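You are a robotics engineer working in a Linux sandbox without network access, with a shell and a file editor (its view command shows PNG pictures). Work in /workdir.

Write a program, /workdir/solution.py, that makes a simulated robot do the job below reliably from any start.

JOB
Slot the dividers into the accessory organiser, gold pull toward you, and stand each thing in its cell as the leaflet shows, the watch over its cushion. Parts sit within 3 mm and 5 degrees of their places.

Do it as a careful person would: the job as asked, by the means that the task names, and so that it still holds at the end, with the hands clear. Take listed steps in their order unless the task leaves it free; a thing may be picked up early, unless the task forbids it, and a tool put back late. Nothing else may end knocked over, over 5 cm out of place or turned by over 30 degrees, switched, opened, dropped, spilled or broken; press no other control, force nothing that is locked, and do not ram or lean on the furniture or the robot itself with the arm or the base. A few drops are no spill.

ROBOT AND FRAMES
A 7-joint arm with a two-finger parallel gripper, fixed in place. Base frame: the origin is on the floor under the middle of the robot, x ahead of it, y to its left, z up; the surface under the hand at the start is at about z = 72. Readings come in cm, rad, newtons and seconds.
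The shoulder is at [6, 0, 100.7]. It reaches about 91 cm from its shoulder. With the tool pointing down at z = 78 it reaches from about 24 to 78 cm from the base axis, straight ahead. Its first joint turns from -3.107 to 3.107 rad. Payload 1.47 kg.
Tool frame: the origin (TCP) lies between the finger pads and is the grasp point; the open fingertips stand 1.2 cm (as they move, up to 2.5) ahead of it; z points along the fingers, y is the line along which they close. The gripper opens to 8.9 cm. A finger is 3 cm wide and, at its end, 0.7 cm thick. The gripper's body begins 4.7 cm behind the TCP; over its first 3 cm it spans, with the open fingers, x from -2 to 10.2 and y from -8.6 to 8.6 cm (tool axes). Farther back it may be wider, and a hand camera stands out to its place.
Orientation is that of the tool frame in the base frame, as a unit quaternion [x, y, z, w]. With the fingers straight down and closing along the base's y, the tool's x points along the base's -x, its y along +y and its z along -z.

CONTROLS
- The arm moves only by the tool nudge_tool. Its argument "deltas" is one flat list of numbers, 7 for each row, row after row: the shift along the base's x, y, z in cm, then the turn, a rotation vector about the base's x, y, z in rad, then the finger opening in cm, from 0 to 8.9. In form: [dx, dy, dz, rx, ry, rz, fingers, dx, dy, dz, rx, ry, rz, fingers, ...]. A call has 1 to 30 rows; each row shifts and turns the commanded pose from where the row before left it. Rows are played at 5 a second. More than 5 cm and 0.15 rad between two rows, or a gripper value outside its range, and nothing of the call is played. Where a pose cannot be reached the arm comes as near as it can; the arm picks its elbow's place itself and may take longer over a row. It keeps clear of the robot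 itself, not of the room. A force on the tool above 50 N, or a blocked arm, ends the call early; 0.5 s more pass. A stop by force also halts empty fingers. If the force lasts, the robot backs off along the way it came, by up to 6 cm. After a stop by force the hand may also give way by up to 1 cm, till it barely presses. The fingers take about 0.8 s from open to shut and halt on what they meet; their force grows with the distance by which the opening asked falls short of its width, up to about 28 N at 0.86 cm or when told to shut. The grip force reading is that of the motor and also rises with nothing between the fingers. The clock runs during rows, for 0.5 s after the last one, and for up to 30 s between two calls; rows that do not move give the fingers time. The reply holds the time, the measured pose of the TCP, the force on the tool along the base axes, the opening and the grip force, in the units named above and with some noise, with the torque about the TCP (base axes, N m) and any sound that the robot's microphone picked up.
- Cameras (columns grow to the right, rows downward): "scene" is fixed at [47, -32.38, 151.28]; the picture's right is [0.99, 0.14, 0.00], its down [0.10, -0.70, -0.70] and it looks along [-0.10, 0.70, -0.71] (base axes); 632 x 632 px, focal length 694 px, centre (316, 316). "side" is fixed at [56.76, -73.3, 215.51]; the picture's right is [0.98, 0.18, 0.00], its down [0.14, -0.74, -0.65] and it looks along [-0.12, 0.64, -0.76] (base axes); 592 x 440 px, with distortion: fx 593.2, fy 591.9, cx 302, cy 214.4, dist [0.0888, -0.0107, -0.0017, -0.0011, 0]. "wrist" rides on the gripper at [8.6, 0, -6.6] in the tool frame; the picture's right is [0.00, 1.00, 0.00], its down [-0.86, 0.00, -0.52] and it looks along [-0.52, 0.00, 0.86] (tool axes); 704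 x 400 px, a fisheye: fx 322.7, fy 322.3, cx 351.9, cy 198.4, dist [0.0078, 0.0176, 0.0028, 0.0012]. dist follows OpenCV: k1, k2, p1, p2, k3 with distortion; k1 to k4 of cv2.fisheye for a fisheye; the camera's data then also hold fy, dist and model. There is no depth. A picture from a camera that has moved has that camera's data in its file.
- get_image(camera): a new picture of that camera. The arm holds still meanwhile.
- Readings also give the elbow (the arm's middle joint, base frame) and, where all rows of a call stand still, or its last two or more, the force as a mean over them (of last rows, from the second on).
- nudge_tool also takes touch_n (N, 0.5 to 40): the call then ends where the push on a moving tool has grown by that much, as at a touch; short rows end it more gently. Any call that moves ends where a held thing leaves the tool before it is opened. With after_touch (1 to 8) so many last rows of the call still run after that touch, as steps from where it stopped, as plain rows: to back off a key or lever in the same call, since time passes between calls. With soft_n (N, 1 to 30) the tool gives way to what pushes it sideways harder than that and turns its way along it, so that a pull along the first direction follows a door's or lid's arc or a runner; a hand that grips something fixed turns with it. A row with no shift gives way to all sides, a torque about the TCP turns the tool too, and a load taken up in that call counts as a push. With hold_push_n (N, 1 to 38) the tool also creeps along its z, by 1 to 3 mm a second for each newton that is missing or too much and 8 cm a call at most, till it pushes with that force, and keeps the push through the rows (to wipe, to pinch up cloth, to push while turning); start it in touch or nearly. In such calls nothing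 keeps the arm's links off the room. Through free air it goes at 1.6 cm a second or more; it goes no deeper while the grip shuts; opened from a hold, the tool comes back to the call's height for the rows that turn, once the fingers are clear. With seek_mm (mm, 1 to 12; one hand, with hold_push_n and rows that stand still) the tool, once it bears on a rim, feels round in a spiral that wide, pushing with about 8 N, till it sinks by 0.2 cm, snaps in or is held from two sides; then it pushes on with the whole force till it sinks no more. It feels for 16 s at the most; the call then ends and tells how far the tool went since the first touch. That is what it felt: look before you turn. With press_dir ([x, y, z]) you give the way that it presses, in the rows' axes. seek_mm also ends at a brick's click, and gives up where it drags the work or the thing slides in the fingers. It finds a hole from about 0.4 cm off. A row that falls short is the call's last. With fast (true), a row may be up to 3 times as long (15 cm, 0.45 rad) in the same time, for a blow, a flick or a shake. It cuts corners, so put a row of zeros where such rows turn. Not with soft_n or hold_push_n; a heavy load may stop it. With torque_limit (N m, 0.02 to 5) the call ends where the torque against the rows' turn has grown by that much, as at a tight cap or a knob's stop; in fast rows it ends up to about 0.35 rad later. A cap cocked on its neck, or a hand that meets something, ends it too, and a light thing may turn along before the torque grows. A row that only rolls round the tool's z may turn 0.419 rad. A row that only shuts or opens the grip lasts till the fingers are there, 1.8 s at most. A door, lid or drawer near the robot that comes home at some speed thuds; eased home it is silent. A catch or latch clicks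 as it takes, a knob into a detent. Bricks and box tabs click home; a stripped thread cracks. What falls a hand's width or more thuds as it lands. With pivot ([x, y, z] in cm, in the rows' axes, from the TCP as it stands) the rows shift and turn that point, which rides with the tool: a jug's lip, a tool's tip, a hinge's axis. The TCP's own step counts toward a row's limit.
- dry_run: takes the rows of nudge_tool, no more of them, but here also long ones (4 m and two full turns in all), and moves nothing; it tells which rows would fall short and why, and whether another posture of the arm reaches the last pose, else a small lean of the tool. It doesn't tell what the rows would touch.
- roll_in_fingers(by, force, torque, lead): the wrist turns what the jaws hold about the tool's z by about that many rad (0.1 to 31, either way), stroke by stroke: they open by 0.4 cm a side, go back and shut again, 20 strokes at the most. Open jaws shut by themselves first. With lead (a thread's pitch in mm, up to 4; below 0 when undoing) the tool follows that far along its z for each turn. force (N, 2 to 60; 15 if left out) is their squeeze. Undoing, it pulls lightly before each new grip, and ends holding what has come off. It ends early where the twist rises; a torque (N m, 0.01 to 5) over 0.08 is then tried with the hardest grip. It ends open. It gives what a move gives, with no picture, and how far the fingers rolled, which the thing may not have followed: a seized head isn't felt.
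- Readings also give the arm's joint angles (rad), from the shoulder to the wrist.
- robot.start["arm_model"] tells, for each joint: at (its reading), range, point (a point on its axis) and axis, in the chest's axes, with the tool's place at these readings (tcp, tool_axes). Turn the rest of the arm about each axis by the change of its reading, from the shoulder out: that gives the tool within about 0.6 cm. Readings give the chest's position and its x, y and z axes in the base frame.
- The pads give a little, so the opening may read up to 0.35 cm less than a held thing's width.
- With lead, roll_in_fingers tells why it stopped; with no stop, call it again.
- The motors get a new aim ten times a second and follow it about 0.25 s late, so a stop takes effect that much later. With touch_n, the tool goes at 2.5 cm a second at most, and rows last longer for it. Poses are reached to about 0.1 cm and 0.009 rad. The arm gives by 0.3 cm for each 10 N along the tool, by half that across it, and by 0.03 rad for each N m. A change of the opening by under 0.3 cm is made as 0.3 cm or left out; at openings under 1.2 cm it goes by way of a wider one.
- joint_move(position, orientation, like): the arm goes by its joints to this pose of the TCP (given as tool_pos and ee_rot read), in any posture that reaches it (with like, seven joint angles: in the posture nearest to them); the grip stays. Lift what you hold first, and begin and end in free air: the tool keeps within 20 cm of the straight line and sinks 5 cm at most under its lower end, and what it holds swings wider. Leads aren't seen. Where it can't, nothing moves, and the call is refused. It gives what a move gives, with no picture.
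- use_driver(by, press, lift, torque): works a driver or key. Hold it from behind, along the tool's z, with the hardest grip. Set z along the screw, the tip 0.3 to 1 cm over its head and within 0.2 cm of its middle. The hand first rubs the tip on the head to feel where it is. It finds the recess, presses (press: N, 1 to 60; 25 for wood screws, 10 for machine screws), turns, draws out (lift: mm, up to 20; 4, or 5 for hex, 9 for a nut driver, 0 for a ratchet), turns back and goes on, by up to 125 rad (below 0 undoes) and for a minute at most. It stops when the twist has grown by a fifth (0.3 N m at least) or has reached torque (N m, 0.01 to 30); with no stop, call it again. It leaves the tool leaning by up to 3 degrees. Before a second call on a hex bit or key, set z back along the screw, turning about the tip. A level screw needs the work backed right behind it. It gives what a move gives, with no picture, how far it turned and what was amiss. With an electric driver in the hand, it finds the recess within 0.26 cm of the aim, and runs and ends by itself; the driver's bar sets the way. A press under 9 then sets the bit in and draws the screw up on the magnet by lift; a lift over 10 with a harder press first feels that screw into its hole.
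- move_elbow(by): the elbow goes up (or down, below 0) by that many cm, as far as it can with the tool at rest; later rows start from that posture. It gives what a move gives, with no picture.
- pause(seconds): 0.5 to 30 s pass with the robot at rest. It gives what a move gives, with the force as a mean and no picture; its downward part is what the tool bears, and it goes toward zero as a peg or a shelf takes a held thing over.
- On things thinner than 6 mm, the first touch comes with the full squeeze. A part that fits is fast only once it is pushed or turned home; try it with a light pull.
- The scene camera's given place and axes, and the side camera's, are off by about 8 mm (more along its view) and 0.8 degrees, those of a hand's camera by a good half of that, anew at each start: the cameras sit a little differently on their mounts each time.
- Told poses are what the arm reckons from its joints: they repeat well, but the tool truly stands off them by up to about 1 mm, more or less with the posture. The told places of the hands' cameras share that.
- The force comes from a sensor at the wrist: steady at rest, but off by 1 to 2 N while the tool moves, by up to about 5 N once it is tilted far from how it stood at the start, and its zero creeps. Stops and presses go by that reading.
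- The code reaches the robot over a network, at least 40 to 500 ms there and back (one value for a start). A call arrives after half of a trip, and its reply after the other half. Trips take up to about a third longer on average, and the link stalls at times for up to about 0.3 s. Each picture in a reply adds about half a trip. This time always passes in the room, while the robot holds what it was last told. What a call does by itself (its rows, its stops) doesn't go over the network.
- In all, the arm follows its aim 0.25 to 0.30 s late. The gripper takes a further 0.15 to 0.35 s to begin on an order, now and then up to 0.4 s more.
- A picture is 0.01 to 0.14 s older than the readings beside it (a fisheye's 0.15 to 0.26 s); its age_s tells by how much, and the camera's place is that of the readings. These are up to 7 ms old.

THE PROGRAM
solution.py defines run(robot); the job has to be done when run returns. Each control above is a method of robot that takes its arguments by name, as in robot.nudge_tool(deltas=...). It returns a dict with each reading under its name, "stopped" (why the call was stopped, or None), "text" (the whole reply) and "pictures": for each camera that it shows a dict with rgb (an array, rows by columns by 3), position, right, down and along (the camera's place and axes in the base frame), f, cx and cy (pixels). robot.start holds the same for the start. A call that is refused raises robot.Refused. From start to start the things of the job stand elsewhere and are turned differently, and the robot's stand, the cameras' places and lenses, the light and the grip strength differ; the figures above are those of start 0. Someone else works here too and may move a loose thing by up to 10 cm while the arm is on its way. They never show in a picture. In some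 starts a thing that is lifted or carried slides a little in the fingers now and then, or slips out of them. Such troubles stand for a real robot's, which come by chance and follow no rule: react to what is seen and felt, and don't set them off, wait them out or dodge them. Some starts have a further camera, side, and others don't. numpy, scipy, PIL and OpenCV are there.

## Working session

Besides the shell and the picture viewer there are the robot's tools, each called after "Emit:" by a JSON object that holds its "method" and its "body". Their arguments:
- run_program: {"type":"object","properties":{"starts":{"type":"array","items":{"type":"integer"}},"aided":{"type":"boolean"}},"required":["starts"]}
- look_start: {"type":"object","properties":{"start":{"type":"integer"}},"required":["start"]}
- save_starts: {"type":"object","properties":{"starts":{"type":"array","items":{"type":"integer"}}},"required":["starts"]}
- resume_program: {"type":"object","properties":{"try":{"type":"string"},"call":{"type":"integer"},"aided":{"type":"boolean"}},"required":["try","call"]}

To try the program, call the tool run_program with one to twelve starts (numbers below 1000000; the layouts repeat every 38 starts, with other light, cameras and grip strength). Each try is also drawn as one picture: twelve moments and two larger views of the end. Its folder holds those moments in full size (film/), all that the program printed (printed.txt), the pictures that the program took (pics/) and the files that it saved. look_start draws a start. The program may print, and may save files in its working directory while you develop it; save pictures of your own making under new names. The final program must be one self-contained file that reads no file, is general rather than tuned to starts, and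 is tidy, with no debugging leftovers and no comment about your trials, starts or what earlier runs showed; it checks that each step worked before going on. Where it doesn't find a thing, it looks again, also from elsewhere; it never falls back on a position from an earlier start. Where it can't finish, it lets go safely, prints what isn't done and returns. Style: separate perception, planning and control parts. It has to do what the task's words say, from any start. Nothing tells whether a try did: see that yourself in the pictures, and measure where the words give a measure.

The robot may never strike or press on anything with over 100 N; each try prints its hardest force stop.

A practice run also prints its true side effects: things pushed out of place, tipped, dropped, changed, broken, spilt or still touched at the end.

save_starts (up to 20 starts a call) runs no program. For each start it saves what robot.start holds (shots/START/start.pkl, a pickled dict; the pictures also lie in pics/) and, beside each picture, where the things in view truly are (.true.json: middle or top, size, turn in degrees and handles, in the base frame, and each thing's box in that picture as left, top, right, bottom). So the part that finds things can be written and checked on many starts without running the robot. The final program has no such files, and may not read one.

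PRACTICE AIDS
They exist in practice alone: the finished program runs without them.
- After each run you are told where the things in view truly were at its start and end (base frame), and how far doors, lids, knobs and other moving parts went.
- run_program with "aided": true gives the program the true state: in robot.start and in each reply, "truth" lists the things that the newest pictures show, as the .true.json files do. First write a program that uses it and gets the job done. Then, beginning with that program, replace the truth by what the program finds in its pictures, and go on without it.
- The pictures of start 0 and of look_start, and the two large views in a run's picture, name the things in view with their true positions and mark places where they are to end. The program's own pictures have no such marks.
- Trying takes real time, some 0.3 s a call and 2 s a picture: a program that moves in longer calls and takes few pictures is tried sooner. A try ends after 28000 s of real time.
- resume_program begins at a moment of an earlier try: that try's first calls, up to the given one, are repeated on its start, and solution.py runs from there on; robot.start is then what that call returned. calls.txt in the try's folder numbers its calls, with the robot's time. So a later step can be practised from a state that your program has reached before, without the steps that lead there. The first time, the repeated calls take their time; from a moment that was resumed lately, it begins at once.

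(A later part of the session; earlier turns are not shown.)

```bash
cd /workdir; cat src/h_grasp.py src/i_plan.py
```

```text
FULL_OPENING = 8.9
CARRY_HEIGHT = 9.0  # over the board: above the tallest thing
FRONT_STRIP = -5.0  # nearer to the robot than this y on the board, what is dropped may roll off the table
MOST_LEAN = 62 * DEG
GAPS = (1.1, 0.6, 0.35, 0.2)  # between a part and each open finger


class Shape:
    """Several solids that move as one, set up for quick distances."""

    def __init__(self, solids):
        most = max(len(s.planes) for s in solids)
        planes = np.array([np.resize(s.planes, (most, 4)) for s in solids]).transpose(1, 0, 2)
        self.normals, self.offsets = planes[..., :3].reshape(-1, 3), planes[..., 3, None]
        self.corners = np.vstack([s.points for s in solids])
        self.low, self.high = self.corners.min(0) - 2, self.corners.max(0) + 2

    def distance(self, pose, points):
        """From the shape at a pose to the nearest of the points; 2 if none is nearer."""
        local = pose.local(points)
        local = local[np.all((local > self.low) & (local < self.high), 1)].astype(np.float32)
        planes = (self.normals @ local.T).reshape(*self.offsets.shape[:2], -1) + self.offsets
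        return float(planes.max(0).min(initial=2.0))


@cache
def _hand_shape(opening):
    wrist = Solid(np.vstack([circle(r, z, 8) for r, z in ((5.0, -8.5), (6.5, -14), (6.5, -30))]))
    return Shape([*finger_solids(opening), box((-2.2, 2.2), (-4.3, 4.3), (-9, -4.7)),
                  box((0, 10.2), (-2.5, 2.5), (-10, -4.7)), wrist])


def hand_shape(opening):
    return _hand_shape(round(min(opening, FULL_OPENING) * 20) / 20)


@cache
def crate(kind):
    return Shape([box(*zip(kind.points.min(0), kind.points.max(0)))])


@dataclass(eq=False)
class Grasp:
    tool: Pose  # in the part's frame
    width: float
    cost: float = 0.0
    sink: float = 0.0  # how much further the fingers feel their way, down to what the part lies on


def hold_grasps(hold):
    """The grasps in which the pads bear on enough of a hold."""
    tip, axis = fingertip_lead(hold.width), np.arange(hold.low + 0.025, hold.high, 0.05)[:, None] * Z
    for pitch in np.array(hold.pitches) * DEG:
        R = pointing_down(0) @ turn(pitch * Y)
        spacing = 0.45 if pitch and hold.high > 2 else 0.225
        for depth in (1.0, 0.2) if 0.5 < abs(np.sin(pitch)) < 0.94 else (1.0,):
            for height in np.arange(hold.high + 0.6, hold.low - 0.6, -spacing):
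                tool = Pose(R, height * Z - (tip - depth) * R[:, 2])
                x, _, z = tool.local(axis).T
                bearing = 0.05 * np.sum((np.abs(x) < 1.4) & (z < tip) & (z > tip - 3.8))
                if bearing >= 0.75:
                    yield Grasp(hold.axis @ tool, hold.width, hold.cost + min(abs(pitch) / 0.5, 2) + 0.5 * (1 - depth)
                                + 1.2 * max(0, 1.8 - bearing) + 0.1 * max(0, 2.6 - bearing))


def edge_grasps(kind):
    """Grasps on the long edges of a divider that lies flat, with the fingertips just above it."""
    for x, pitch, flip in itertools.product(np.linspace(-8, 8, 13), np.arange(-24, 25, 12) * DEG, (0, np.pi)):
        R = turn(np.pi / 2 * X) @ turn(pitch * Y) @ turn(flip * Z)
        reach = fingertip_lead(DIVIDER_HEIGHT) + 0.3 + 1.5 * abs(np.tan(pitch))
        yield Grasp(Pose(R, kind.middle + x * X - reach * R[:, 2]), DIVIDER_HEIGHT, 3 + 0.15 * abs(x) + 3 * abs(pitch), 1.0)


@cache
def grasp_families(kind):
    """All grasps of a kind, best first. Those of one family differ only by a turn about the part's axis."""
    def fits(grasp):
        return all(hand_shape(grasp.width + 0.3).distance(grasp.tool @ Pose(p=d * Z), kind.skin) > 0.02 for d in (0.4, -2))
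    count = 1 if kind is TRAY else kind.symmetry if kind.symmetry > 1 else 24
    spins, families = [Pose.flat(0, 0, 0, 2 * np.pi * k / count) for k in range(count)], []
    for grasp in itertools.chain(*map(hold_grasps, kind.holds), edge_grasps(kind) if kind.plate else ()):
        if kind.symmetry == 1 or fits(grasp):
            family = [replace(grasp, tool=spin @ grasp.tool) for spin in spins]
            families.append(list(filter(fits, family)) if kind.symmetry == 1 else family)
    return sorted(filter(None, families), key=lambda family: family[0].cost)


@cache
def exact_families(kind):
    """The same, for moves after which a buckle or a watch face has to point the right way."""
    families = grasp_families(kind)
    return [[grasp] for family in families for grasp in family] if kind.symmetry == 1 else families


class Room:
    """What the hand has to keep clear of: the ground, and points on the things that stand on it."""

    def __init__(self, board, skins):
        self.board, self.points = board, np.vstack([np.empty((0, 3)), *skins])

    def around(self, point, radius):
        return Room(self.board, [self.points[np.linalg.norm(self.points - point, axis=1) < radius]])

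    def headroom(self, shape, pose):
        corners = pose.apply(shape.corners)
        return (corners[:, 2] - ground_under(self.board, corners, 0.6)).min()

    def clearance(self, shape, pose):
        return min(shape.distance(pose, self.points), self.headroom(shape, pose))


@dataclass
class Contact:
    """The hand at a part that is picked up or set down."""
    grasp: Grasp
    tool: Pose
    opening: float
    leeway: float
    cost: float


@dataclass(eq=False)
class Site:
    """A part's pose, now or to come, with the ways in which the hand can get at it there."""
    kinematics: Kinematics
    room: Room
    kind: Kind
    pose: Pose
    least: float  # leeway that the fingers need
    failed: list  # tool poses at which a grip went wrong
    gaps: tuple = GAPS

    def __post_init__(self):
        self.room = self.room.around(self.pose.p, 42)
        self.safe = self.room.board.pose.p[2] + CARRY_HEIGHT
        self.rise = max(self.safe - self.pose.apply(self.kind.points)[:, 2].min(), 3.0)
        self.rated = {}

    @cached_property
    def flat(self):
        """The pose of a divider after it has tipped flat about its lower edge, if it lies nearly so."""
        _, up, slope = self.pose.R[2]
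        if abs(slope) > 0.75 * abs(up):
            return None
        tipped = self.pose.turned(np.arctan(slope / up) * self.pose.R[:, 0], self.pose.apply(self.kind.middle))
        return tipped.shifted(-abs(slope) * DIVIDER_HEIGHT / 2 * Z)

    def tool_for(self, grasp):
        """For a grasp on a divider's edges, both fingertips have to come down to the ground together."""
        return (self.flat if grasp.sink else self.pose) @ grasp.tool

    @cached_property
    def reached(self):
        """The grasps that the arm can come to, withdraw from and lift."""
        grasps = [g for family in grasp_families(self.kind) for g in family
                  if (not g.sink or self.flat) and self.pose.R[2] @ g.tool.R[:, 2] < -np.cos(MOST_LEAN)]
        if not grasps:
            return set()
        tools = list(map(self.tool_for, grasps))
        joints, reached = self.kinematics.solve(tools + [self.withdrawn(t) for t in tools] + [self.lifted(t) for t in tools])
        reached = reached.reshape(3, -1).all(0) & (np.ptp(joints.reshape(3, -1, 7), axis=0).max(1) < 1.3)
        return set(itertools.compress(grasps, reached))

    def withdrawn(self, tool):
        return tool @ Pose(p=-Z * np.clip((self.safe + 1.5 - tool.p[2]) / -tool.R[2, 2], 4.0, 12.0))

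    def lifted(self, tool):
        return tool.shifted(self.rise * Z)

    def contact(self, grasp):
        """The safest opening for a grasp here, or None if there is none."""
        if grasp not in self.rated:
            self.rated[grasp] = self._rate(grasp) if grasp in self.reached else None
        return self.rated[grasp]

    def _rate(self, grasp):
        tool, shut = self.tool_for(grasp), hand_shape(grasp.width)
        headroom = self.room.headroom(shut, tool)
        if headroom < 0.25 or shut.distance(tool, self.room.points) < self.least:
            return None
        leeway, opening = -1.0, None
        for gap in self.gaps:
            if gap > leeway:
                spread = hand_shape(grasp.width + 2 * gap)
                free = min(spread.distance(tool, self.room.points), gap, 2 * self.room.headroom(spread, tool) + 0.2)
                if free > leeway:
                    leeway, opening = free, min(grasp.width + 2 * gap, FULL_OPENING)
        if leeway < self.least:
            return None
        on_the_way = [(hand_shape(opening), tool @ Pose(p=-3 * Z)), (hand_shape(opening), self.withdrawn(tool)),
                      (shut, tool.shifted(3 * Z)), (shut, self.lifted(tool))]
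        if any(shape.distance(pose, self.room.points) < min(leeway, 0.4) - 0.05 for shape, pose in on_the_way):
            return None
        lean = np.arccos(-tool.R[2, 2].clip(-1, 1))
        failures = sum(np.linalg.norm(tool.p - other.p) < 1.5 and abs(tool.R[:, 1] @ other.R[:, 1]) > 0.94 for other in self.failed)
        cost = (lean / 0.7) ** 2 + 2.5 * max(0, 0.5 - leeway) + 0.3 * max(0, 1.0 - leeway) + 1.5 * max(0, 0.5 - headroom)
        return Contact(grasp, tool, opening, leeway, cost + 0.8 * failures)

    def best(self, family, prefer):
        """The best contact of a family of grasps, rather one with the tool turned as preferred."""
        def cost(contact):
            return contact.cost + 0.03 * (3 - np.trace(prefer.T @ contact.tool.R))
        return min(filter(None, map(self.contact, family)), key=cost, default=None)


@dataclass
class Transfer:
    """Take a part from one site to another."""
    body: Body
    source: Site
    take: Contact
    target: Site
    put: Contact
    cost: float
    final: bool  # whether the target is the part's place in the organiser


class Mover:
    """Plans the moves of one part, as if some others were gone."""

    def __init__(self, kinematics, scene, body, gone=()):
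        self.kinematics, self.scene, self.body, self.kind = kinematics, scene, body, body.kind
        others = scene.bodies(body, *gone)
        self.room = Room(scene.board, [b.skin for b in others])
        fixtures = (scene.tray, *scene.holders, *scene.seated())
        self.loose = Room(scene.board, [b.skin for b in others if b not in fixtures and (self.kind, b.kind) != (WATCH, CUSHION)])
        self.source = self.site(body.pose)

    def site(self, pose, least=0.0, gaps=GAPS):
        return Site(self.kinematics, self.room, self.kind, pose, least, self.scene.failed_grips, gaps)

    def margin(self, pose):
        """How far loose things are from the way straight down to a pose."""
        shape = Shape(self.kind.solids)
        return min(shape.distance(pose.shifted(height * Z), self.loose.points) for height in (0.5, 2, 4, 6))

    def between(self, source, target, families=grasp_families, limit=np.inf, final=False):
        """The cheapest transfer between two sites, if one costs less than the limit."""
        best, away = None, pointing_down(self.scene.board.pose.yaw + np.pi / 2)
        outward = pointing_down(self.kinematics.bearing(source.pose.p))
        tighter = target if final else source
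        for family in families(self.kind):
            if family[0].cost >= limit:
                break
            if not any(map(tighter.contact, family)) or source.reached.isdisjoint(family) or not (put := target.best(family, away)):
                continue
            cost = family[0].cost + put.cost * (2 if final else 1)
            if cost < limit and (take := source.best(family, outward)) and cost + take.cost < limit:
                limit = cost + take.cost
                best = Transfer(self.body, source, take, target, put, limit, final)
        return best

    # ---- places to put it down on the way

    def open_poses(self, yaw, roll, count):
        """Poses on the board with room all round, in easy reach and rather near the part."""
        board, R = self.scene.board.pose, turn((self.scene.board.pose.yaw + yaw * DEG) * Z) @ turn(roll * DEG * X)
        corners = (self.kind.points - self.kind.middle) @ R.T
        spots = Plan(board, BOARD_HALF - 3.5, 1.0).points().reshape(-1, 3)
        rims = spots[:, None] + resample(corners[ConvexHull(corners[:, :2]).vertices] * (1, 1, 0), 16)[0]
        free = KDTree(self.room.points[:, :2]).query(rims[..., :2])[0].min(1)
        range_off = np.abs(np.linalg.norm((spots - self.kinematics.shoulder)[:, :2], axis=1) - 48)
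        merit = np.minimum(free, 5.5) - 0.2 * np.maximum(range_off - 10, 0) - 0.02 * np.linalg.norm(spots - self.body.middle, axis=1)
        merit -= 0.2 * np.maximum(FRONT_STRIP - board.local(spots)[:, 1], 0)
        merit[(free < 1.5) | np.any(np.abs(board.local(rims)[..., :2]) > BOARD_HALF - 1, (1, 2))] = -np.inf
        poses = []
        while len(poses) < count and merit.max() > -np.inf:
            spot = spots[merit.argmax()]
            poses.append(Pose(R, spot - corners[:, 2].min() * Z - R @ self.kind.middle))
            merit[np.linalg.norm(spots - spot, axis=1) < 6] = -np.inf
        return poses

    def open_sites(self, yaws, roll, count):
        ranks = itertools.zip_longest(*(self.open_poses(yaw, roll, count) for yaw in yaws))
        return [self.site(pose, 0.3) for rank in ranks for pose in rank if pose]

    @cached_property
    def stands(self):
        return self.open_sites({0: (0,), 1: (0, 50, -50, 100, -100), 2: (0, 90), 4: (0, 45)}[self.kind.symmetry], 0, 4)

    @cached_property
    def beds(self):
        return self.open_sites((90, 270, 45, 315, 135, 225, 0, 180), 90, 2)

    @cached_property
    def shelves(self):
        """Sites for a flat divider across a corner of the organiser, from which it can be scooped up by one end."""
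        poses = []
        for signs, offset in itertools.product(itertools.product((-1, 1), (-1, 1)), (2.3, -2.3)):
            outward = unit(np.array([*signs, 0.0]))
            R = np.column_stack([np.cross(Z, outward), Z, outward])
            middle = np.r_[signs * TRAY_HALF, TRAY_HEIGHT + DIVIDER_THICKNESS / 2] - 5 * outward + offset * R[:, 0]
            poses.append(self.scene.tray.pose @ Pose(R, middle - R @ self.kind.middle))
        scoops = [(pose, self.scooping(pose)) for pose in poses if self.margin(pose) > 1]
        rated = [(scoop.cost - 2 * min(scoop.take.leeway, 1.2), pose) for pose, scoop in scoops if scoop]
        return [self.site(pose) for _, pose in sorted(rated, key=lambda r: r[0])]

    # ---- moves

    def to_any(self, source, targets):
        return next(filter(None, (self.between(source, target) for target in targets)), None)

    def straight_to(self, target):
        return self.between(self.source, target, exact_families, final=True)

    def toward(self, target):
        """The move to the part's place, or the first of two by way of a stand if that is much safer."""
        best = self.straight_to(target)
        limit = best.cost - 1.5 if best else np.inf
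        if limit < 3 or (best and self.kind.plate):
            return best
        for k, stand in enumerate(self.stands):
            onward = self.between(stand, target, exact_families, limit, True)
            if first := onward and self.between(self.source, stand, exact_families, limit - onward.cost):
                best, limit = first, first.cost + onward.cost
            if best and k >= 2:
                break
        return best

    def scooping(self, pose):
        """A move that stands up a divider whose top edge juts out: the lower finger tips it into the grip."""
        if abs(pose.R[2, 2]) > 0.4:
            return None
        up, angle = pose.R[:, 1] * np.sign(pose.R[2, 1]), 31 * DEG - np.arcsin(pose.R[2, 2])
        tipping = angle * np.cross(pose.R[:, 2], up)
        tipped = pose.turned(tipping, pose.apply(DIVIDER_HEIGHT * Z)).shifted(DIVIDER_HEIGHT * np.tan(angle) * turn(tipping) @ up)
        return self.to_any(self.site(tipped, 0.3, (2.5,)), self.stands)

    def raising(self, source):
        """A move that stands the part up in the open; for a flat divider, the next of two that do."""
        move = self.to_any(source, self.stands)
        if self.kind.plate:
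            return move or self.scooping(source.pose) or self.to_any(source, self.shelves)
        return move

    def laying(self):
        """A move that lays the part down in the open, so that it can be raised from there."""
        for bed in self.beds:
            targets = [bed]
            if self.kind.plate:  # held by its faces, it is let go aslant and falls flat
                targets.append(self.site(bed.pose.turned(45 * DEG * bed.pose.R[:, 0], bed.pose.apply((0, -0.2, DIVIDER_HEIGHT)))))
            if (move := self.to_any(self.source, targets)) and self.raising(bed):
                return move
        return None

    def fetching_out(self):
        """A move that takes a part which stands on its head in a cell into the open, just as it is."""
        if self.body.pose.tilt < 150 * DEG or not self.scene.in_organiser(self.body):
            return None
        return self.to_any(self.source, self.open_sites((0, 90), 180, 2))

    def advance(self, step):
        """The part's own next move toward its place."""
        goal, tumbled = self.scene.goal(step), step in self.scene.tumbled
        if self.margin(self.body.pose) < -0.5 or self.margin(goal) < -0.1:
            return None
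        move = None if tumbled else self.toward(self.site(goal))
        if not move and (tumbled or self.body.pose.tilt > 25 * DEG):
            return self.raising(self.source) or self.fetching_out() or self.laying()
        return move

    def aside(self, point):
        """A move that takes the part well away from a point."""
        def far(sites):
            return [site for site in sites if np.linalg.norm(site.pose.apply(self.kind.middle) - point) > 8 + self.kind.reach]
        if self.margin(self.body.pose) < -0.5:
            return None
        return self.to_any(self.source, far(self.stands)) or self.to_any(self.source, far(self.beds))


# Views all over the board: the camera's x and y on it, then heading, pitch and roll in degrees.
# The spread of turns and leans is what shows how the camera sits on its mount.
SURVEY = [(-32, -6, 160, 20, 0), (-20, 6, 90, 20, 0), (-4, -14, -20, -15, 0), (2, 10, 90, 35, 0),
          (14, -18, -10, 0, 30), (22, -8, 30, 20, 0), (24, 18, 90, 25, 0), (48, 10, 90, 10, 30),
          (48, -4, 10, -10, 0), (36, -14, 170, 15, -30), (26, 4, 190, 20, 0), (6, -2, 170, -15, 0)]
SURVEY_HEIGHT = 29.0  # over the board: above the leaflet


class Planner:
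    def __init__(self, kinematics, scene):
        self.kinematics, self.scene = kinematics, scene

    def room(self, *without):
        return Room(self.scene.board, [body.skin for body in self.scene.bodies(*without)])

    def roomy(self, pose):
        """Whether the hand may sway by a few cm at a pose."""
        room, spread = self.room(), hand_shape(FULL_OPENING)
        return all(room.clearance(spread, pose.shifted(3 * way)) > 1 for way in (X, -X, Y, -Y, -Z))

    # ---- where to look from

    def survey_poses(self, shift=(0, 0)):
        board, poses = self.scene.board.pose, []
        for x, y, heading, pitch, roll in SURVEY:
            R = pointing_down(board.yaw + heading * DEG) @ turn(pitch * DEG * Y) @ turn(roll * DEG * X)
            place = board.apply((x + shift[0], y + shift[1], SURVEY_HEIGHT)) - R @ CAMERA_MOUNT.p * (1, 1, 0)
            tries = [Pose(R, place + d * self.kinematics.inward(place)) for d in (0, 4, -4, 8, -8, 12, -12, 16, 20, 24, 28)]
            poses += [pose for pose, ok in zip(tries, self.kinematics.reaches(tries)) if ok][:1]
        return poses

    def viewpoint(self, target, heading, offset):
        """A free tool pose with the camera as near as may be to an offset (ahead, aside, up) from a target."""
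        wish, tries = target + turn(heading * Z) @ offset, []
        for pull, rise, spin, off_axis in itertools.product((0, 3, 6, 10, 15, -5, -10), (0, 5), (0, 25, -25, 55, -55, 90, -90, 140, -140), (None, 36)):
            eye = wish + pull * self.kinematics.inward(wish) + rise * Z
            upright = pointing_down(heading + spin * DEG)
            x, y, z = (target - eye) @ upright
            fore, side = np.arctan2(-x, z), np.arctan2(y, np.hypot(x, z))
            pitch = (np.clip(fore, 14 * DEG, 32 * DEG) if off_axis is None else off_axis * DEG) - fore
            R = upright @ turn(pitch * Y) @ turn((np.clip(side, -0.5, 0.5) - side) * X)
            tries.append((abs(pull) / 5 + rise / 4 + abs(spin) / 60 + abs(pitch), Pose(R, eye - R @ CAMERA_MOUNT.p)))
        poses = [pose for _, pose in sorted(tries, key=lambda t: t[0])]
        room, spread = self.room(), hand_shape(FULL_OPENING)
        low = self.scene.board.pose.p[2] + CARRY_HEIGHT - 0.5
        return next((pose for pose, ok in zip(poses, self.kinematics.reaches(poses))
                     if ok and pose.apply(spread.corners)[:, 2].min() > low and room.clearance(spread, pose) > 1.5), None)

    def close_views(self, body):
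        """Poses from which to measure a body."""
        heading = self.kinematics.bearing(body.middle)
        if body.kind is TRAY:
            offsets = [(13, 9, 23), (13, -9, 23), (1, 0, 25)]
            heading = self.scene.board.pose.yaw + np.pi / 2
        elif body.kind.plate:
            offsets = [(10, 6, 19), (-6, -6, 19)]
            heading += wrap(np.arctan2(body.pose.R[1, 0], body.pose.R[0, 0]) + np.pi / 2 - heading, np.pi)
        else:
            offsets = [(5.5, 7.5, 17.5), (5.5, -7.5, 17.5)]
        poses = [self.viewpoint(body.middle, heading, np.array(o, float)) for o in offsets]
        if body.kind is WATCH and self.scene.parts.index(body) in self.scene.tumbled:
            dial = np.arctan2(-body.pose.R[1, 1], -body.pose.R[0, 1])
            poses += [self.viewpoint(body.middle, dial, np.array([15.0, side, 16.0])) for side in (-4, 4)]
        return [pose for pose in poses if pose]

    # ---- how to get there

    def gauge(self, opening, load):
        """A function that gives the free room at a tool pose. A load is a body with its pose in the tool frame."""
        room, shapes = self.room(*([load[0]] if load else [])), [(hand_shape(opening), Pose())]
        if load:
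            shapes.append((crate(load[0].kind), load[1]))
        return lambda pose: min(room.clearance(shape, pose @ place) for shape, place in shapes)

    def way_up(self, start, end, opening, load):
        """Poses that raise a load; from near the table's edge it is first brought inward, if there is room."""
        board, clearance, line = self.scene.board.pose, self.gauge(opening, load), self.kinematics.line
        for inward, aside in itertools.product(np.arange(FRONT_STRIP - board.local(start.p)[1], 2, -3), (0, 4, -4, 8, -8)):
            shift = board.R @ (aside, inward, 0)
            poses = line(start, start.shifted(shift), 1.5) + line(start.shifted(shift), end.shifted(shift), 2.0)
            if all(clearance(pose) > 0.8 for pose in poses) and self.kinematics.reaches(poses).all():
                return poses
        return line(start, end, 2.0)

    def route(self, start, end, opening, load=None):
        """Poses that lead from start to end through free air."""
        clearance = self.gauge(opening, load)

        def stepped_back(pose, rise, pull):
            lean = lean_and_heading(pose.R)[0] * min(pull / 16, 1)
            return pose.turned(-lean).shifted(rise * Z + pull * self.kinematics.inward(pose.p))
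        needed, rated = min(1.9 if load else 1.3, clearance(start), clearance(end)) - 0.05, []
        for rise, pull in ((0, 0), (3, 0), (3, 6), (7, 3), (7, 12), (3, -8), (14, 8), (14, 20), (20, 14)):
            stops = [start, stepped_back(start, rise, pull), stepped_back(end, rise, pull), end] if rise else [start, end]
            poses = [pose for a, b in zip(stops, stops[1:]) for pose in self.kinematics.line(a, b, 2.5 if load else 4.5)]
            joints, _ = self.kinematics.solve(poses)
            beyond = np.mean((joints[:, 3] < 0.45) | (joints[:, 3] > 3.05) | (np.abs(joints[:, 6]) > 3.0))
            flaw = 5 * max(0, needed - min(map(clearance, poses))) + 3 * beyond
            if not flaw:
                return poses
            rated.append((flaw + 0.01 * rise, poses))
        return min(rated, key=lambda r: r[0])[1]

    # ---- how to move a part

    def mover(self, body, gone=()):
        return Mover(self.kinematics, self.scene, body, gone)

    def touch_up(self, step):
        """A move that sets a part down again at its place."""
        mover = self.mover(self.scene.parts[step])
        if mover.margin(mover.body.pose) < -0.5:
            return None
        return mover.straight_to(mover.site(self.scene.goal(step)))

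    def transfer(self, step):
        """The next move toward a step's goal: one of its own part, or one that takes a neighbour out of the way."""
        scene, body = self.scene, self.scene.parts[step]
        if move := self.mover(body).advance(step):
            return move
        ends = np.array([body.middle, scene.goal(step).apply(body.kind.middle)])
        near = [(scene.in_place(k), np.linalg.norm(ends - part.middle, axis=1).min(), part) for k, part in enumerate(scene.parts)
                if part and part is not body and part not in scene.seated()]
        near = [part for placed, distance, part in sorted(near, key=lambda n: n[1] + 4 * n[0]) if distance < body.kind.reach + 10]
        for count in range(1, min(len(near), 5) + 1):
            if self.mover(body, near[:count]).advance(step):
                return next(filter(None, (self.mover(other).aside(body.middle) for other in reversed(near[:count]))), None)
        return None

    # ---- how to turn the organiser

    def turning(self):
        """A grip on a wall and the tool poses that turn the organiser's pull toward the robot, just off the board."""
        tray, board = self.scene.tray, self.scene.board.pose
        room, start = self.room(tray, *self.scene.contents()), board.inv() @ tray.pose
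        points = board.local(room.points)

        def margin(states, lift):
            flat = np.unique((points[(points[:, 2] > lift - 0.8) & (points[:, 2] < lift + 5), :2] * 2).round() / 2, axis=0)
            x, y = (flat[np.abs(flat[:, 0]) < 32] - states[:, None, :2]).transpose(2, 0, 1)
            c, s = np.cos(states[:, 2:]), np.sin(states[:, 2:])
            u, v = np.abs(c * x + s * y), c * y - s * x
            walls = np.maximum(u - TRAY_HALF[0], np.abs(v) - TRAY_HALF[1])
            return np.minimum(walls, np.maximum(u - 2.1, np.abs(v + TRAY_HALF[1]) - 1.3)).min(1, initial=9.0)

        def sweep(*stops):
            return np.vstack([np.linspace(a, b, 2 + int(max(np.linalg.norm((b - a)[:2]) / 2, abs(b - a)[2] / 0.1)))[1:]
                              for a, b in itertools.pairwise(np.array(stops, float))])
        spots = np.array(list(itertools.product(np.arange(-8, 8.1), np.arange(-8, 6.1), [0])))
        end = spots[np.argmax(np.minimum(margin(spots, 0), 5) - 0.25 * np.linalg.norm(spots - Y, axis=1))]
        source = self.mover(tray).site(tray.pose, 0.2)
        takes = sorted(filter(None, map(source.contact, source.reached)), key=lambda t: t.cost + t.grasp.cost)[:40]
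        for lift, yaw in itertools.product((0.5, 4.0, CARRY_HEIGHT), (start.yaw, start.yaw - np.copysign(2 * np.pi, start.yaw))):
            first = (*start.p[:2], yaw)
            ways = [sweep(first, (x, y, a * yaw), (x, y, (1 - a) * yaw), end) for x, y, _ in spots[::2] for a in (1, 0.75, 0.5)]
            least = min(1.2, margin(np.array([first]), lift)[0] - 0.3)
            margins = [margin(way, lift).min() for way in ways]
            best = int(np.argmax([min(m, 2.5) - 0.01 * len(way) for m, way in zip(margins, ways)]))
            if margins[best] < least:
                continue
            for take in takes:
                tools = [board @ Pose.flat(x, y, start.p[2] + lift, a) @ take.grasp.tool for x, y, a in ways[best]]
                joints, reached = self.kinematics.solve([take.tool, *tools])
                if (reached.all() and np.abs(np.diff(joints, axis=0)).max() < 1
                        and all(room.clearance(hand_shape(TRAY_WALL), tool) > 0.7 for tool in tools)):
                    return source, take, lift, tools
        return None
```

```bash
cd /workdir; cat src/j_arm.py src/k_job.py
```

```text
# ======================================================================================
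# Control
# ======================================================================================

class Trouble(Exception):
    """A step did not go as planned."""


class Impasse(Trouble):
    """No way is known to do a step."""


class Arm:
    """The robot's controls in terms of tool poses."""

    def __init__(self, robot, kinematics):
        self.robot, self.kinematics = robot, kinematics
        self.reading, self.asked = robot.start, FULL_OPENING
        self.aim = self.pose  # where the rows have put the commanded pose

    @property
    def pose(self):
        return Pose(Rotation.from_quat(self.reading['ee_rot']).as_matrix(), self.reading['tool_pos'])

    @property
    def opening(self):
        return self.reading['width']

    @property
    def wrench(self):
        return np.r_[self.reading['contact_force'], self.reading['moment']]

    def note(self, reading):
        """Take in a reply. The tool scatters a little about its aim, so small misses count only in part."""
        self.reading = reading
        distance, angle = self.aim.gap_to(self.pose)
        share = 1.0 if reading['stopped'] or distance > 0.3 or angle > 0.02 else 0.3
        self.aim = self.aim.turned(share * turn_vector(self.pose.R @ self.aim.R.T)).shifted(share * (self.pose.p - self.aim.p))

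    def follow(self, poses, rest=0, **options):
        """Go through the poses and rest for some rows. Tells whether nothing stopped the arm."""
        poses = list(poses) + [poses[-1] if poses else self.aim] * rest
        for k in range(0, len(poses), 30):
            stops = [self.aim, *poses[k:k + 30]]
            rows = [[*(b.p - a.p), *turn_vector(b.R @ a.R.T), self.asked] for a, b in itertools.pairwise(stops)]
            try:
                reading = self.robot.nudge_tool(deltas=np.ravel(rows).tolist(), **options)
            except self.robot.Refused:
                return False
            self.aim = stops[-1]
            if reading['stopped'] or k + 30 >= len(poses):
                self.note(reading)
                return not reading['stopped']

    def go(self, goal, step=2.0, rest=0):
        return self.follow(self.kinematics.line(self.aim, goal, step), rest)

    def feel(self, goal, step, push):
        """Go straight to a pose unless something is touched. Tells whether nothing was."""
        return self.follow(self.kinematics.line(self.aim, goal, step), touch_n=push)

    def is_at(self, goal, slack=0.25):
        distance, angle = self.pose.gap_to(goal)
        return distance < slack and angle < slack / 8

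    def grip(self, opening):
        opening = float(np.clip(opening, 0, FULL_OPENING))
        if opening != self.asked:
            self.asked = opening
            self.follow([], 1)

    def tidy_posture(self):
        """Bring the elbow back up if it has wandered, since the plans count on that posture."""
        joints, reached = self.kinematics.solve([self.pose])
        if reached[0] and np.abs(joints[0] - self.reading['joint angles'])[[2, 6]].max() > 0.3:
            try:
                self.note(self.robot.joint_move(position=self.reading['tool_pos'], orientation=self.reading['ee_rot'],
                                                like=joints[0].tolist()))
            except self.robot.Refused:
                return
            self.follow([], 2)

    def picture(self):
        return self.robot.get_image(camera='wrist')['pictures']['wrist']


@dataclass
class Load:
    """A body between the fingers."""
    body: Body
    held: Pose  # its pose in the tool frame
    width: float  # what the opening reads while it is there
    site: Site  # where it was taken from
    tool: Pose
    opening: float


class Eyes:
    """Takes the hand's camera round the table and keeps the scene up to date."""

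    def __init__(self, hand, scene, planner):
        self.hand, self.scene, self.planner = hand, scene, planner
        self.searches = 0
        self.tray_in_doubt = False

    def look(self, poses):
        views = []
        for pose in poses:
            self.hand.travel(pose, FULL_OPENING)
            self.hand.tidy_posture()
            views.append(self.hand.view())
        return views

    def look_all_over(self):
        """Views of the whole table, each time from other places."""
        shift = ((0, 0), (5, 5), (-4, -5))[self.searches % 3]
        self.searches += 1
        return self.look(self.planner.survey_poses(shift))

    def survey(self, pictures):
        scene, shoulder = self.scene, self.planner.kinematics.shoulder
        scene.board = find_board([View(p) for camera, p in pictures.items() if camera != 'wrist'], shoulder, TABLE_HEIGHT)
        for _ in range(3):
            views = self.look_all_over()
            if scene.calibrate(views, shoulder):
                return scene.search(views)
        raise Trouble('the board and the leaflet are not found')

    def search(self):
        views = self.look_all_over()
        self.scene.check_others(views)
        self.scene.search(views)

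    def measure_tray(self):
        """Find the organiser and measure it from close by. Gives the views."""
        for _ in range(3):
            if self.scene.tray is None:
                self.search()
            if tray := self.scene.tray:
                views = self.look(self.planner.close_views(tray))
                if self.scene.refit(tray, views):
                    self.tray_in_doubt = False
                    return views
                self.scene.lose(tray)
        raise Impasse('the organiser is not found')

    def measure(self, step):
        """Find a step's part and measure it from close by."""
        scene = self.scene
        for looks_left in (3, 2, 1, 0):
            if scene.parts[step] is None or scene.search_due:
                self.search()
            if scene.tray is None or self.tray_in_doubt:
                self.inspect()
            if part := scene.parts[step]:
                inside = scene.in_organiser(part)
                views = self.look(self.planner.close_views(scene.tray if inside and part.kind.plate else part))
                if inside:
                    scene.refit(scene.tray, views)
                if not scene.refit(part, views, True):
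                    scene.lose(part)
                scene.check_others(views, part)
                if scene.parts[step] and scene.tray and not (scene.search_due and looks_left > 1):
                    return part
        raise Impasse('it is not found')

    def inspect(self):
        """Measure the organiser and all that is in it."""
        views = self.measure_tray()
        for part in filter(self.scene.may_move, self.scene.contents()):
            if not self.scene.refit(part, views):
                self.scene.lose(part)


class Hand:
    """Moves about, picks up and sets down, and checks each of these by feel and sight."""

    def __init__(self, arm, scene, planner):
        self.arm, self.scene, self.planner = arm, scene, planner
        self.load = None
        self.sight_error = np.zeros(3)  # by how much the camera sees things beside their true places
        self.last_put = None

    def view(self):
        return View(self.arm.picture(), self.arm.opening, self.scene.mount_error, self.scene.balance)

    def tidy_posture(self):
        if not self.load and self.planner.roomy(self.arm.pose):
            self.arm.tidy_posture()

    def check_load(self):
        if self.load and self.arm.reading['stopped']:
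            self.arm.follow([], 3)
        if self.load and self.arm.opening < self.load.width - 0.25:
            self.scene.lose(self.load.body, dropped=True)
            self.load = None
            raise Trouble('it slipped out of the fingers')

    def move(self, poses, rest=0):
        """Follow poses on which nothing should be in the way."""
        free = self.arm.follow(poses, rest)
        self.check_load()
        if not free:
            raise Trouble('the arm was stopped on its way')

    def go(self, goal, step=2.0):
        self.move(self.planner.kinematics.line(self.arm.aim, goal, step))

    def travel(self, goal, opening=None):
        """Go to a pose through free air. Tells whether it was reached."""
        arm, load = self.arm, self.load and (self.load.body, self.load.held)
        if opening is not None:
            arm.asked = opening
        for _ in range(2):
            self.move(self.planner.route(arm.aim, goal, max(arm.asked, arm.opening), load), 2)
            if arm.is_at(goal, 0.6):
                return True
            self.tidy_posture()
        return False

    def reach_in(self, contact):
        """Feel the open fingers in round a part. Gives the tool pose at which to shut them, if they got there."""
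        arm, tool, grasp = self.arm, contact.tool, contact.grasp
        high, near, deepest = (tool @ Pose(p=depth * Z) for depth in (-4, -0.4 * grasp.sink, grasp.sink))
        if arm.feel(high, 0.5, 5) and arm.feel(near, 0.3, 4) and (not grasp.sink or arm.feel(deepest, 0.06, 3)):
            return deepest if arm.is_at(deepest) else None
        # The fingertips advance as they shut, so they need that much room over what they touched.
        depth = tool.local(arm.pose.p)[2] - 0.03 - fingertip_lead(grasp.width) + fingertip_lead(contact.opening)
        if depth < (-0.1 if grasp.sink else -0.7):
            return None
        arm.go(tool @ Pose(p=depth * Z))
        return arm.aim

    def take(self, body, site, contact):
        """Grip a body and check that it is between the fingers."""
        arm, width, above = self.arm, contact.grasp.width, site.withdrawn(contact.tool)
        if not self.travel(above, FULL_OPENING):
            self.scene.failed_grips.append(contact.tool)
            raise Trouble('it is out of reach')
        if not self.scene.still_there(body, self.view()):
            raise Trouble('it has moved')
        arm.grip(contact.opening)
        if tool := self.reach_in(contact):
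            arm.grip(width - 1)
        if not tool or abs(arm.opening - width + body.kind.give) > min(0.25 + body.kind.give, 0.45 * width):
            self.scene.note_failed_grip(body, contact.tool)
            self.let_go(contact.opening, above)
            raise Trouble('the grip is wrong' if tool else 'the fingers met something')
        depth = contact.tool.local(tool.p)[2]
        self.load = Load(body, (contact.grasp.tool @ Pose(p=depth * Z)).inv(), arm.opening, site, tool, contact.opening)

    def let_go(self, opening, above):
        arm = self.arm
        if self.load:
            self.scene.relocate(self.load.body, arm.pose @ self.load.held)
        self.load = None
        arm.grip(opening)
        arm.go(arm.aim @ Pose(p=-3 * Z), 0.5)
        arm.go(above)

    def lower(self, rest):
        """Lower the load till it touches. Gives how far above its resting pose the tool then is."""
        arm = self.arm
        if arm.pose.p[2] < rest.p[2] + 1.7 or arm.feel(rest.shifted(1.5 * Z), 0.3, 4):
            arm.feel(rest.shifted(-0.9 * Z), 0.1, 3)
        self.check_load()
        return arm.pose.p[2] - rest.p[2]

    def slot_in(self, rest):
        """Ease a divider into its slots, stepping aside from whatever it meets on the way.

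        Heights are those of the tool over its resting pose. The slots' mouths are met at 3 cm and a
        crossing divider's notches at 1.5 cm, or higher by as much as the divider has slid in the fingers.
        """
        arm, axes = self.arm, (rest @ self.load.held).levelled().R
        arm.feel(rest.shifted(5 * Z), 0.4, 4)
        self.move([], 3)
        free, aim, stalls = arm.wrench, rest, 0
        for _ in range(24):
            arm.feel(aim.shifted(-0.8 * Z), 0.1, 2.5)
            if arm.pose.p[2] < rest.p[2] + 2.2:
                arm.feel(aim.shifted(-0.9 * Z), 0.06, 6.5)
            self.check_load()
            height = arm.pose.p[2] - rest.p[2]
            self.move([arm.aim.shifted(-0.08 * Z)], 3)
            force, torque = (arm.wrench - free).reshape(2, 3) @ axes
            if height < 0.35 or (height < 1.3 and force[2] > 1.5):
                return
            if np.linalg.norm(force) < 0.9:
                continue
            # A load on one end shows as a torque; the slots' slanted mouths push the divider toward their middle.
            push = np.array([force[0] + torque[1] / 0.09, force[1]])
            step = 0.08 * push / max(np.abs(push).max(), 0.8)
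            if abs(force[1]) < 0.7:
                stalls += 1
                step[1] += (stalls % 4 == 0) * (0.07 if height > 2.5 else 0.025) * stalls * (-1) ** (stalls // 4)
            offset = np.clip((aim.p - rest.p) @ axes[:, :2] + step, -0.7, 0.7)
            aim = Pose(aim.R, rest.p + axes[:, :2] @ offset).turned(np.clip(2 * torque[2], -0.25, 0.25) * DEG * Z)
            self.move([aim.shifted((height + 0.12) * Z)], 1)
        raise Trouble('it does not go into its slots')

    def carry_out(self, move):
        body, arm = move.body, self.arm
        self.take(body, move.source, move.take)
        taken, across = self.load.tool, move.put.tool.R[:, 1]
        goal = (move.put.tool @ (self.load.held @ move.take.grasp.tool).inv()).shifted(-across * (across @ self.sight_error))
        self.go(taken.shifted(2.4 * Z), 0.4)
        self.move(self.planner.way_up(arm.aim, move.source.lifted(taken), arm.opening, (body, self.load.held)))
        if not self.travel(move.target.lifted(goal)):
            raise Trouble('its place is out of reach')
        body.pose = arm.pose @ self.load.held
        if self.scene.in_organiser(body) and not self.scene.still_there(self.scene.tray, self.view()):
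            raise Trouble('the organiser has moved')
        if move.final and body.kind.plate:
            self.slot_in(goal)
        elif self.lower(goal) > 1.9:
            raise Trouble('something is in the way at its place')
        self.let_go(move.put.opening, move.target.withdrawn(goal))
        self.last_put = (body, body.middle, across) if move.final and not body.kind.plate else None

    def learn_aim(self, part):
        """The pads centre what they set down; if it is then seen beside them, the camera errs by that much."""
        if self.last_put and self.last_put[0] is part:
            _, middle, across = self.last_put
            seen = across @ (part.middle - middle)
            if abs(seen) < 0.45 and part.pose.tilt < 3 * DEG:
                self.sight_error += 0.5 * across * (seen - across @ self.sight_error)
        self.last_put = None

    def turn_organiser(self, site, contact, lift, tools):
        tray = self.scene.tray
        self.take(tray, site, contact)
        self.go(contact.tool.shifted(lift * Z), 0.3)
        self.move(tools, 1)
        self.lower(tools[-1].shifted(-lift * Z))
        self.let_go(contact.opening, site.withdrawn(self.arm.pose))
        self.scene.relocate(tray, tray.pose.levelled())

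    def come_clear(self):
        """After trouble: put back what is held, and rise clear of the table's things."""
        arm, load, safe = self.arm, self.load, self.scene.board.pose.p[2] + CARRY_HEIGHT
        if load and load.body.kind is not TRAY:
            with contextlib.suppress(Trouble):
                self.go(arm.aim.shifted(max(safe - (arm.aim @ load.held).p[2], 0) * Z), 0.6)
                self.travel(load.site.lifted(load.tool))
                self.lower(load.tool)
                self.let_go(load.opening, load.site.withdrawn(load.tool))
        if self.load:
            arm.feel(arm.aim.shifted((safe - CARRY_HEIGHT - arm.aim.p[2]) * Z), 0.2, 3)
            self.let_go(load.opening, load.site.withdrawn(arm.pose))
        arm.go(arm.aim.shifted(max(safe + 3 - arm.aim.p[2], 0) * Z), 1.0)


class Job:
    """Works through the leaflet's steps, and checks each before the next."""

    def __init__(self, robot):
        self.start, self.scene = robot.start, Scene()
        kinematics = Kinematics(robot.start)
        self.planner, self.arm = Planner(kinematics, self.scene), Arm(robot, kinematics)
        self.hand = Hand(self.arm, self.scene, self.planner)
        self.eyes = Eyes(self.hand, self.scene, self.planner)
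        self.touch_ups = [0] * len(LEAFLET_STEPS)

    def keep_trying(self, name, action):
        """Repeat an action till it tells that nothing is left to do."""
        patience = 12
        while patience > 0:
            patience -= 1
            try:
                if action():
                    return True
            except Trouble as trouble:
                print(f'{name}: {trouble}')
                patience -= 5 * isinstance(trouble, Impasse)
                self.hand.come_clear()
                self.eyes.tray_in_doubt = True
        return False

    def face_organiser(self):
        self.scene.check_others(self.eyes.measure_tray(), self.scene.tray)
        if self.scene.pull_faces_robot(0.6):
            return True
        if self.scene.search_due:
            self.eyes.search()
        if not (turning := self.scene.tray and self.planner.turning()):
            raise Impasse('there is no way to turn it')
        self.hand.turn_organiser(*turning)
        return False

    def place(self, step):
        """Make the next move of a step. Tells whether there is none, or none before an earlier step is redone."""
        scene = self.scene
        self.hand.learn_aim(self.eyes.measure(step))
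        if not scene.pull_faces_robot() and self.planner.turning():
            self.face_organiser()
            self.eyes.tray_in_doubt = True
            return False
        awaited = [LEAFLET_STEPS[k][0] for k in self.left_to_do(range(step))]
        if scene.in_place(step, 0.65) or RESTS_ON.get(LEAFLET_STEPS[step][0]) in awaited:
            return True
        if scene.in_place(step):
            self.touch_ups[step] += 1
            if not (move := self.touch_ups[step] <= 2 and self.planner.touch_up(step)):
                return True
        elif not (move := self.planner.transfer(step)):
            raise Impasse('there is no way to move it')
        self.hand.carry_out(move)
        return False

    def left_to_do(self, steps):
        return [step for step in steps if not self.scene.in_place(step)]

    def do_steps(self, steps):
        """Keep doing the earliest step that is not done, till a look at the whole shows that all are."""
        for _ in range(3):
            turns = dict.fromkeys(steps, 3)
            while due := [step for step in self.left_to_do(steps) if turns[step] > 0]:
                step, kind = due[0], LEAFLET_STEPS[due[0]][0]
                done = self.keep_trying(kind.name, partial(self.place, step))
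                turns[step] -= 1 if done else 3
                if not done and (kind.plate or kind is CUSHION):  # later steps rest on this one
                    break
            self.eyes.inspect()
            if not self.left_to_do(steps):
                return True
        return False

    def work(self):
        self.eyes.survey(self.start['pictures'])
        if self.keep_trying(TRAY.name, self.face_organiser) and self.do_steps(DIVIDER_STEPS):
            self.scene.fix_dividers()
            self.do_steps(THING_STEPS)

    def run(self):
        home = self.arm.pose
        try:
            self.work()
            self.hand.travel(home, FULL_OPENING)
        except Trouble as trouble:
            print(trouble)
            self.hand.come_clear()
        undone = [LEAFLET_STEPS[step][0].name for step in self.left_to_do(range(len(LEAFLET_STEPS)))]
        if not self.scene.pull_faces_robot():
            undone.insert(0, 'organiser with its pull toward the robot')
        print('Not in place: ' + ', '.join(undone) if undone else 'Everything is in its place.')


def run(robot):
    Job(robot).run()
```

Emit:
{"method": "run_program", "body": {"starts": [118,119,120,121]}}

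```text
start 118: the program ran to its end; ended at 1457 s after 766 calls; force stops 0; side effects: none; picture: runs/025_start118/film.png
truly, at the start (base frame, cm): accessory organiser middle [26.6, 43.5, 75.0], turned -130.0 degrees; long divider middle [-1.8, 59.0, 74.4], turned -45.0 degrees; short divider middle [2.8, 63.6, 74.4], turned -45.0 degrees; long divider middle [7.4, 68.2, 74.4], turned -45.0 degrees; short divider middle [12.0, 72.8, 74.4], turned -45.0 degrees; coiled tan belt middle [57.3, 37.1, 74.9], turned 151.0 degrees; amber scent bottle middle [54.3, 49.6, 73.9], turned 56.0 degrees; coiled navy belt middle [44.5, 38.2, 74.9], turned 105.0 degrees; red nail varnish middle [39.1, 27.5, 76.5], turned 88.0 degrees; watch cushion middle [45.0, 7.7, 75.9], turned 114.0 degrees; white nail varnish middle [61.4, 23.2, 76.5], turned 51.0 degrees; purple ring case middle [56.3, 11.9, 74.7], turned 124.0 degrees; green balm pot middle [49.7, 29.4, 75.2], turned 94.0 degrees; teal ring case middle [54.2, 20.1, 75.2], turned 142.0 degrees; gold bangle watch middle [36.5, 14.6, 73.8], turned -154.0 degrees; blue felt board middle [25.1, 46.3, 73.0], turned -45.0 degrees
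truly, at the end (base frame, cm): accessory organiser middle [25.4, 46.5, 75.0], turned -45.0 degrees; long divider middle [28.0, 49.2, 75.7], turned 135.0 degrees; short divider middle [23.4, 49.5, 75.7], turned -135.0 degrees; long divider middle [23.6, 44.8, 75.7], turned -45.0 degrees; short divider middle [28.3, 44.5, 75.7], turned -135.0 degrees; coiled tan belt middle [25.4, 56.2, 76.2], turned -45.0 degrees; amber scent bottle middle [30.3, 51.3, 77.8], turned 45.0 degrees; coiled navy belt middle [35.2, 46.3, 76.2], turned -45.0 degrees; red nail varnish middle [20.9, 51.9, 77.8], turned -6.0 degrees; watch cushion middle [25.8, 47.0, 77.2], turned 146.0 degrees; white nail varnish middle [30.8, 42.2, 77.8], turned 65.0 degrees; purple ring case middle [16.6, 47.6, 76.5], turned 135.0 degrees; green balm pot middle [21.4, 42.5, 76.5], turned 108.0 degrees; teal ring case middle [26.5, 37.7, 76.5], turned 45.0 degrees; gold bangle watch middle [25.6, 46.8, 78.3], turned -46.0 degrees; blue felt board middle [25.1, 46.3, 73.0], turned -45.0 degrees
scent bottle: the fingers met something
scent bottle: it has moved
scent bottle: it slipped out of the fingers
red varnish: it slipped out of the fingers
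Everything is in its place.

start 119: the program ran to its end; ended at 1022 s after 461 calls; force stops 0; side effects: none; picture: runs/025_start119/film.png
truly, at the start (base frame, cm): accessory organiser middle [38.3, 56.9, 75.0], turned 148.0 degrees; long divider middle [8.8, 62.6, 74.4], turned -45.0 degrees; short divider middle [13.4, 67.2, 74.4], turned -45.0 degrees; long divider middle [18.0, 71.8, 74.4], turned -45.0 degrees; short divider middle [22.6, 76.4, 74.4], turned -45.0 degrees; coiled tan belt middle [57.5, 19.0, 74.9], turned -9.0 degrees; amber scent bottle middle [37.5, 30.6, 76.5], turned -31.0 degrees; coiled navy belt middle [45.7, 19.0, 74.9], turned -81.0 degrees; red nail varnish middle [68.9, 28.8, 76.5], turned 172.0 degrees; watch cushion middle [47.1, 33.8, 75.9], turned -57.0 degrees; white nail varnish middle [57.3, 29.2, 76.5], turned -123.0 degrees; purple ring case middle [68.5, 50.0, 74.3], turned -25.0 degrees; green balm pot middle [53.6, 37.4, 75.2], turned -45.0 degrees; teal ring case middle [56.9, 5.2, 74.7], turned 162.0 degrees; gold bangle watch middle [72.3, 15.2, 72.9], turned -65.0 degrees; blue felt board middle [35.7, 49.9, 73.0], turned -45.0 degrees
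truly, at the end (base frame, cm): accessory organiser middle [37.2, 52.9, 75.0], turned -45.0 degrees; long divider middle [39.9, 55.5, 75.7], turned -45.0 degrees; short divider middle [40.2, 50.8, 75.7], turned -135.0 degrees; long divider middle [35.5, 51.1, 75.7], turned 135.0 degrees; short divider middle [35.2, 55.8, 75.7], turned -135.0 degrees; coiled tan belt middle [37.1, 62.6, 76.2], turned -44.0 degrees; amber scent bottle middle [42.2, 57.6, 77.8], turned 45.0 degrees; coiled navy belt middle [46.9, 52.7, 76.2], turned -45.0 degrees; red nail varnish middle [32.8, 58.3, 77.8], turned -174.0 degrees; watch cushion middle [37.7, 53.2, 77.2], turned -57.0 degrees; white nail varnish middle [42.6, 48.5, 77.8], turned -108.0 degrees; purple ring case middle [28.4, 53.9, 76.5], turned 135.0 degrees; green balm pot middle [33.3, 48.9, 76.5], turned -45.0 degrees; teal ring case middle [38.3, 43.9, 76.5], turned -45.0 degrees; gold bangle watch middle [37.4, 53.1, 78.3], turned -45.0 degrees; blue felt board middle [35.7, 49.8, 73.0], turned -45.0 degrees
Everything is in its place.

start 120: the program ran to its end; ended at 1108 s after 540 calls; force stops 0; side effects: none; picture: runs/025_start120/film.png
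truly, at the start (base frame, cm): accessory organiser middle [42.6, 14.0, 75.0], turned -104.0 degrees; long divider middle [35.8, 43.0, 74.4], turned -89.0 degrees; short divider middle [42.3, 43.1, 74.4], turned -89.0 degrees; long divider middle [48.8, 43.1, 74.4], turned -89.0 degrees; short divider middle [55.3, 43.2, 74.4], turned -89.0 degrees; coiled tan belt middle [47.0, -30.6, 74.5], turned -70.0 degrees; amber scent bottle middle [59.2, -1.4, 76.5], turned -69.0 degrees; coiled navy belt middle [28.6, -4.3, 74.6], turned 74.0 degrees; red nail varnish middle [41.7, -12.5, 76.5], turned 8.0 degrees; watch cushion middle [58.2, -8.8, 75.9], turned -128.0 degrees; white nail varnish middle [47.4, -12.6, 76.5], turned 65.0 degrees; purple ring case middle [50.9, -20.6, 75.2], turned 136.0 degrees; green balm pot middle [35.0, -30.7, 74.8], turned -70.0 degrees; teal ring case middle [60.2, -16.5, 75.2], turned 61.0 degrees; gold bangle watch middle [31.5, -15.6, 73.8], turned -136.0 degrees; blue felt board middle [46.1, 15.1, 73.0], turned -89.0 degrees
truly, at the end (base frame, cm): accessory organiser middle [46.5, 17.1, 75.0], turned -89.0 degrees; long divider middle [44.1, 17.1, 75.7], turned -89.0 degrees; short divider middle [47.3, 13.6, 75.7], turned -179.0 degrees; long divider middle [50.3, 17.2, 75.7], turned -89.0 degrees; short divider middle [47.2, 20.6, 75.7], turned -179.0 degrees; coiled tan belt middle [53.3, 24.2, 76.2], turned -89.0 degrees; amber scent bottle middle [53.4, 17.1, 77.8], turned 90.0 degrees; coiled navy belt middle [53.4, 10.2, 76.2], turned -89.0 degrees; red nail varnish middle [47.0, 24.1, 77.8], turned 23.0 degrees; watch cushion middle [47.3, 17.1, 77.2], turned -128.0 degrees; white nail varnish middle [47.3, 10.1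, 77.8], turned 80.0 degrees; purple ring case middle [41.0, 24.1, 76.5], turned -180.0 degrees; green balm pot middle [41.2, 17.1, 76.5], turned -161.0 degrees; teal ring case middle [41.1, 10.0, 76.5], turned -89.0 degrees; gold bangle watch middle [47.0, 17.2, 78.3], turned -89.0 degrees; blue felt board middle [46.2, 15.1, 73.0], turned -89.0 degrees
Everything is in its place.

start 121: the program ran to its end; ended at 1315 s after 631 calls; force stops 0; side effects: none; picture: runs/025_start121/film.png
truly, at the start (base frame, cm): accessory organiser middle [23.5, 50.5, 75.0], turned 53.0 degrees; long divider middle [-1.8, 59.0, 74.4], turned -45.0 degrees; short divider middle [2.8, 63.6, 74.4], turned -45.0 degrees; long divider middle [7.4, 68.2, 74.4], turned -45.0 degrees; short divider middle [12.0, 72.8, 74.4], turned -45.0 degrees; coiled tan belt middle [33.1, 15.9, 74.9], turned -99.0 degrees; amber scent bottle middle [53.6, 32.7, 76.5], turned 171.0 degrees; coiled navy belt middle [59.4, 15.4, 74.5], turned 96.0 degrees; red nail varnish middle [51.8, 2.2, 75.6], turned 147.0 degrees; watch cushion middle [41.1, 9.6, 75.9], turned 104.0 degrees; white nail varnish middle [48.4, 28.9, 76.5], turned 115.0 degrees; purple ring case middle [44.6, 46.5, 75.2], turned 3.0 degrees; green balm pot middle [57.4, 25.1, 75.2], turned -136.0 degrees; teal ring case middle [62.1, 36.9, 74.0], turned 159.0 degrees; gold bangle watch middle [33.4, 28.4, 73.8], turned 118.0 degrees; blue felt board middle [25.1, 46.3, 73.0], turned -45.0 degrees
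truly, at the end (base frame, cm): accessory organiser middle [22.6, 44.1, 75.0], turned -45.0 degrees; long divider middle [21.0, 42.3, 75.7], turned 136.0 degrees; short divider middle [20.6, 47.0, 75.7], turned -135.0 degrees; long divider middle [25.3, 46.8, 75.7], turned 135.0 degrees; short divider middle [25.7, 42.1, 75.7], turned -135.0 degrees; coiled tan belt middle [22.5, 53.8, 76.2], turned -44.0 degrees; amber scent bottle middle [27.4, 49.0, 77.8], turned 135.0 degrees; coiled navy belt middle [32.5, 44.0, 76.2], turned -44.0 degrees; red nail varnish middle [18.1, 49.6, 77.8], turned 165.0 degrees; watch cushion middle [23.2, 44.5, 77.2], turned 135.0 degrees; white nail varnish middle [28.2, 39.6, 77.8], turned 131.0 degrees; purple ring case middle [13.7, 45.1, 76.5], turned -45.0 degrees; green balm pot middle [18.9, 40.1, 76.5], turned -121.0 degrees; teal ring case middle [23.7, 35.2, 76.5], turned 136.0 degrees; gold bangle watch middle [22.9, 44.4, 78.3], turned -44.0 degrees; blue felt board middle [25.1, 46.4, 73.0], turned -45.0 degrees
scent bottle: it slipped out of the fingers
Everything is in its place.
```

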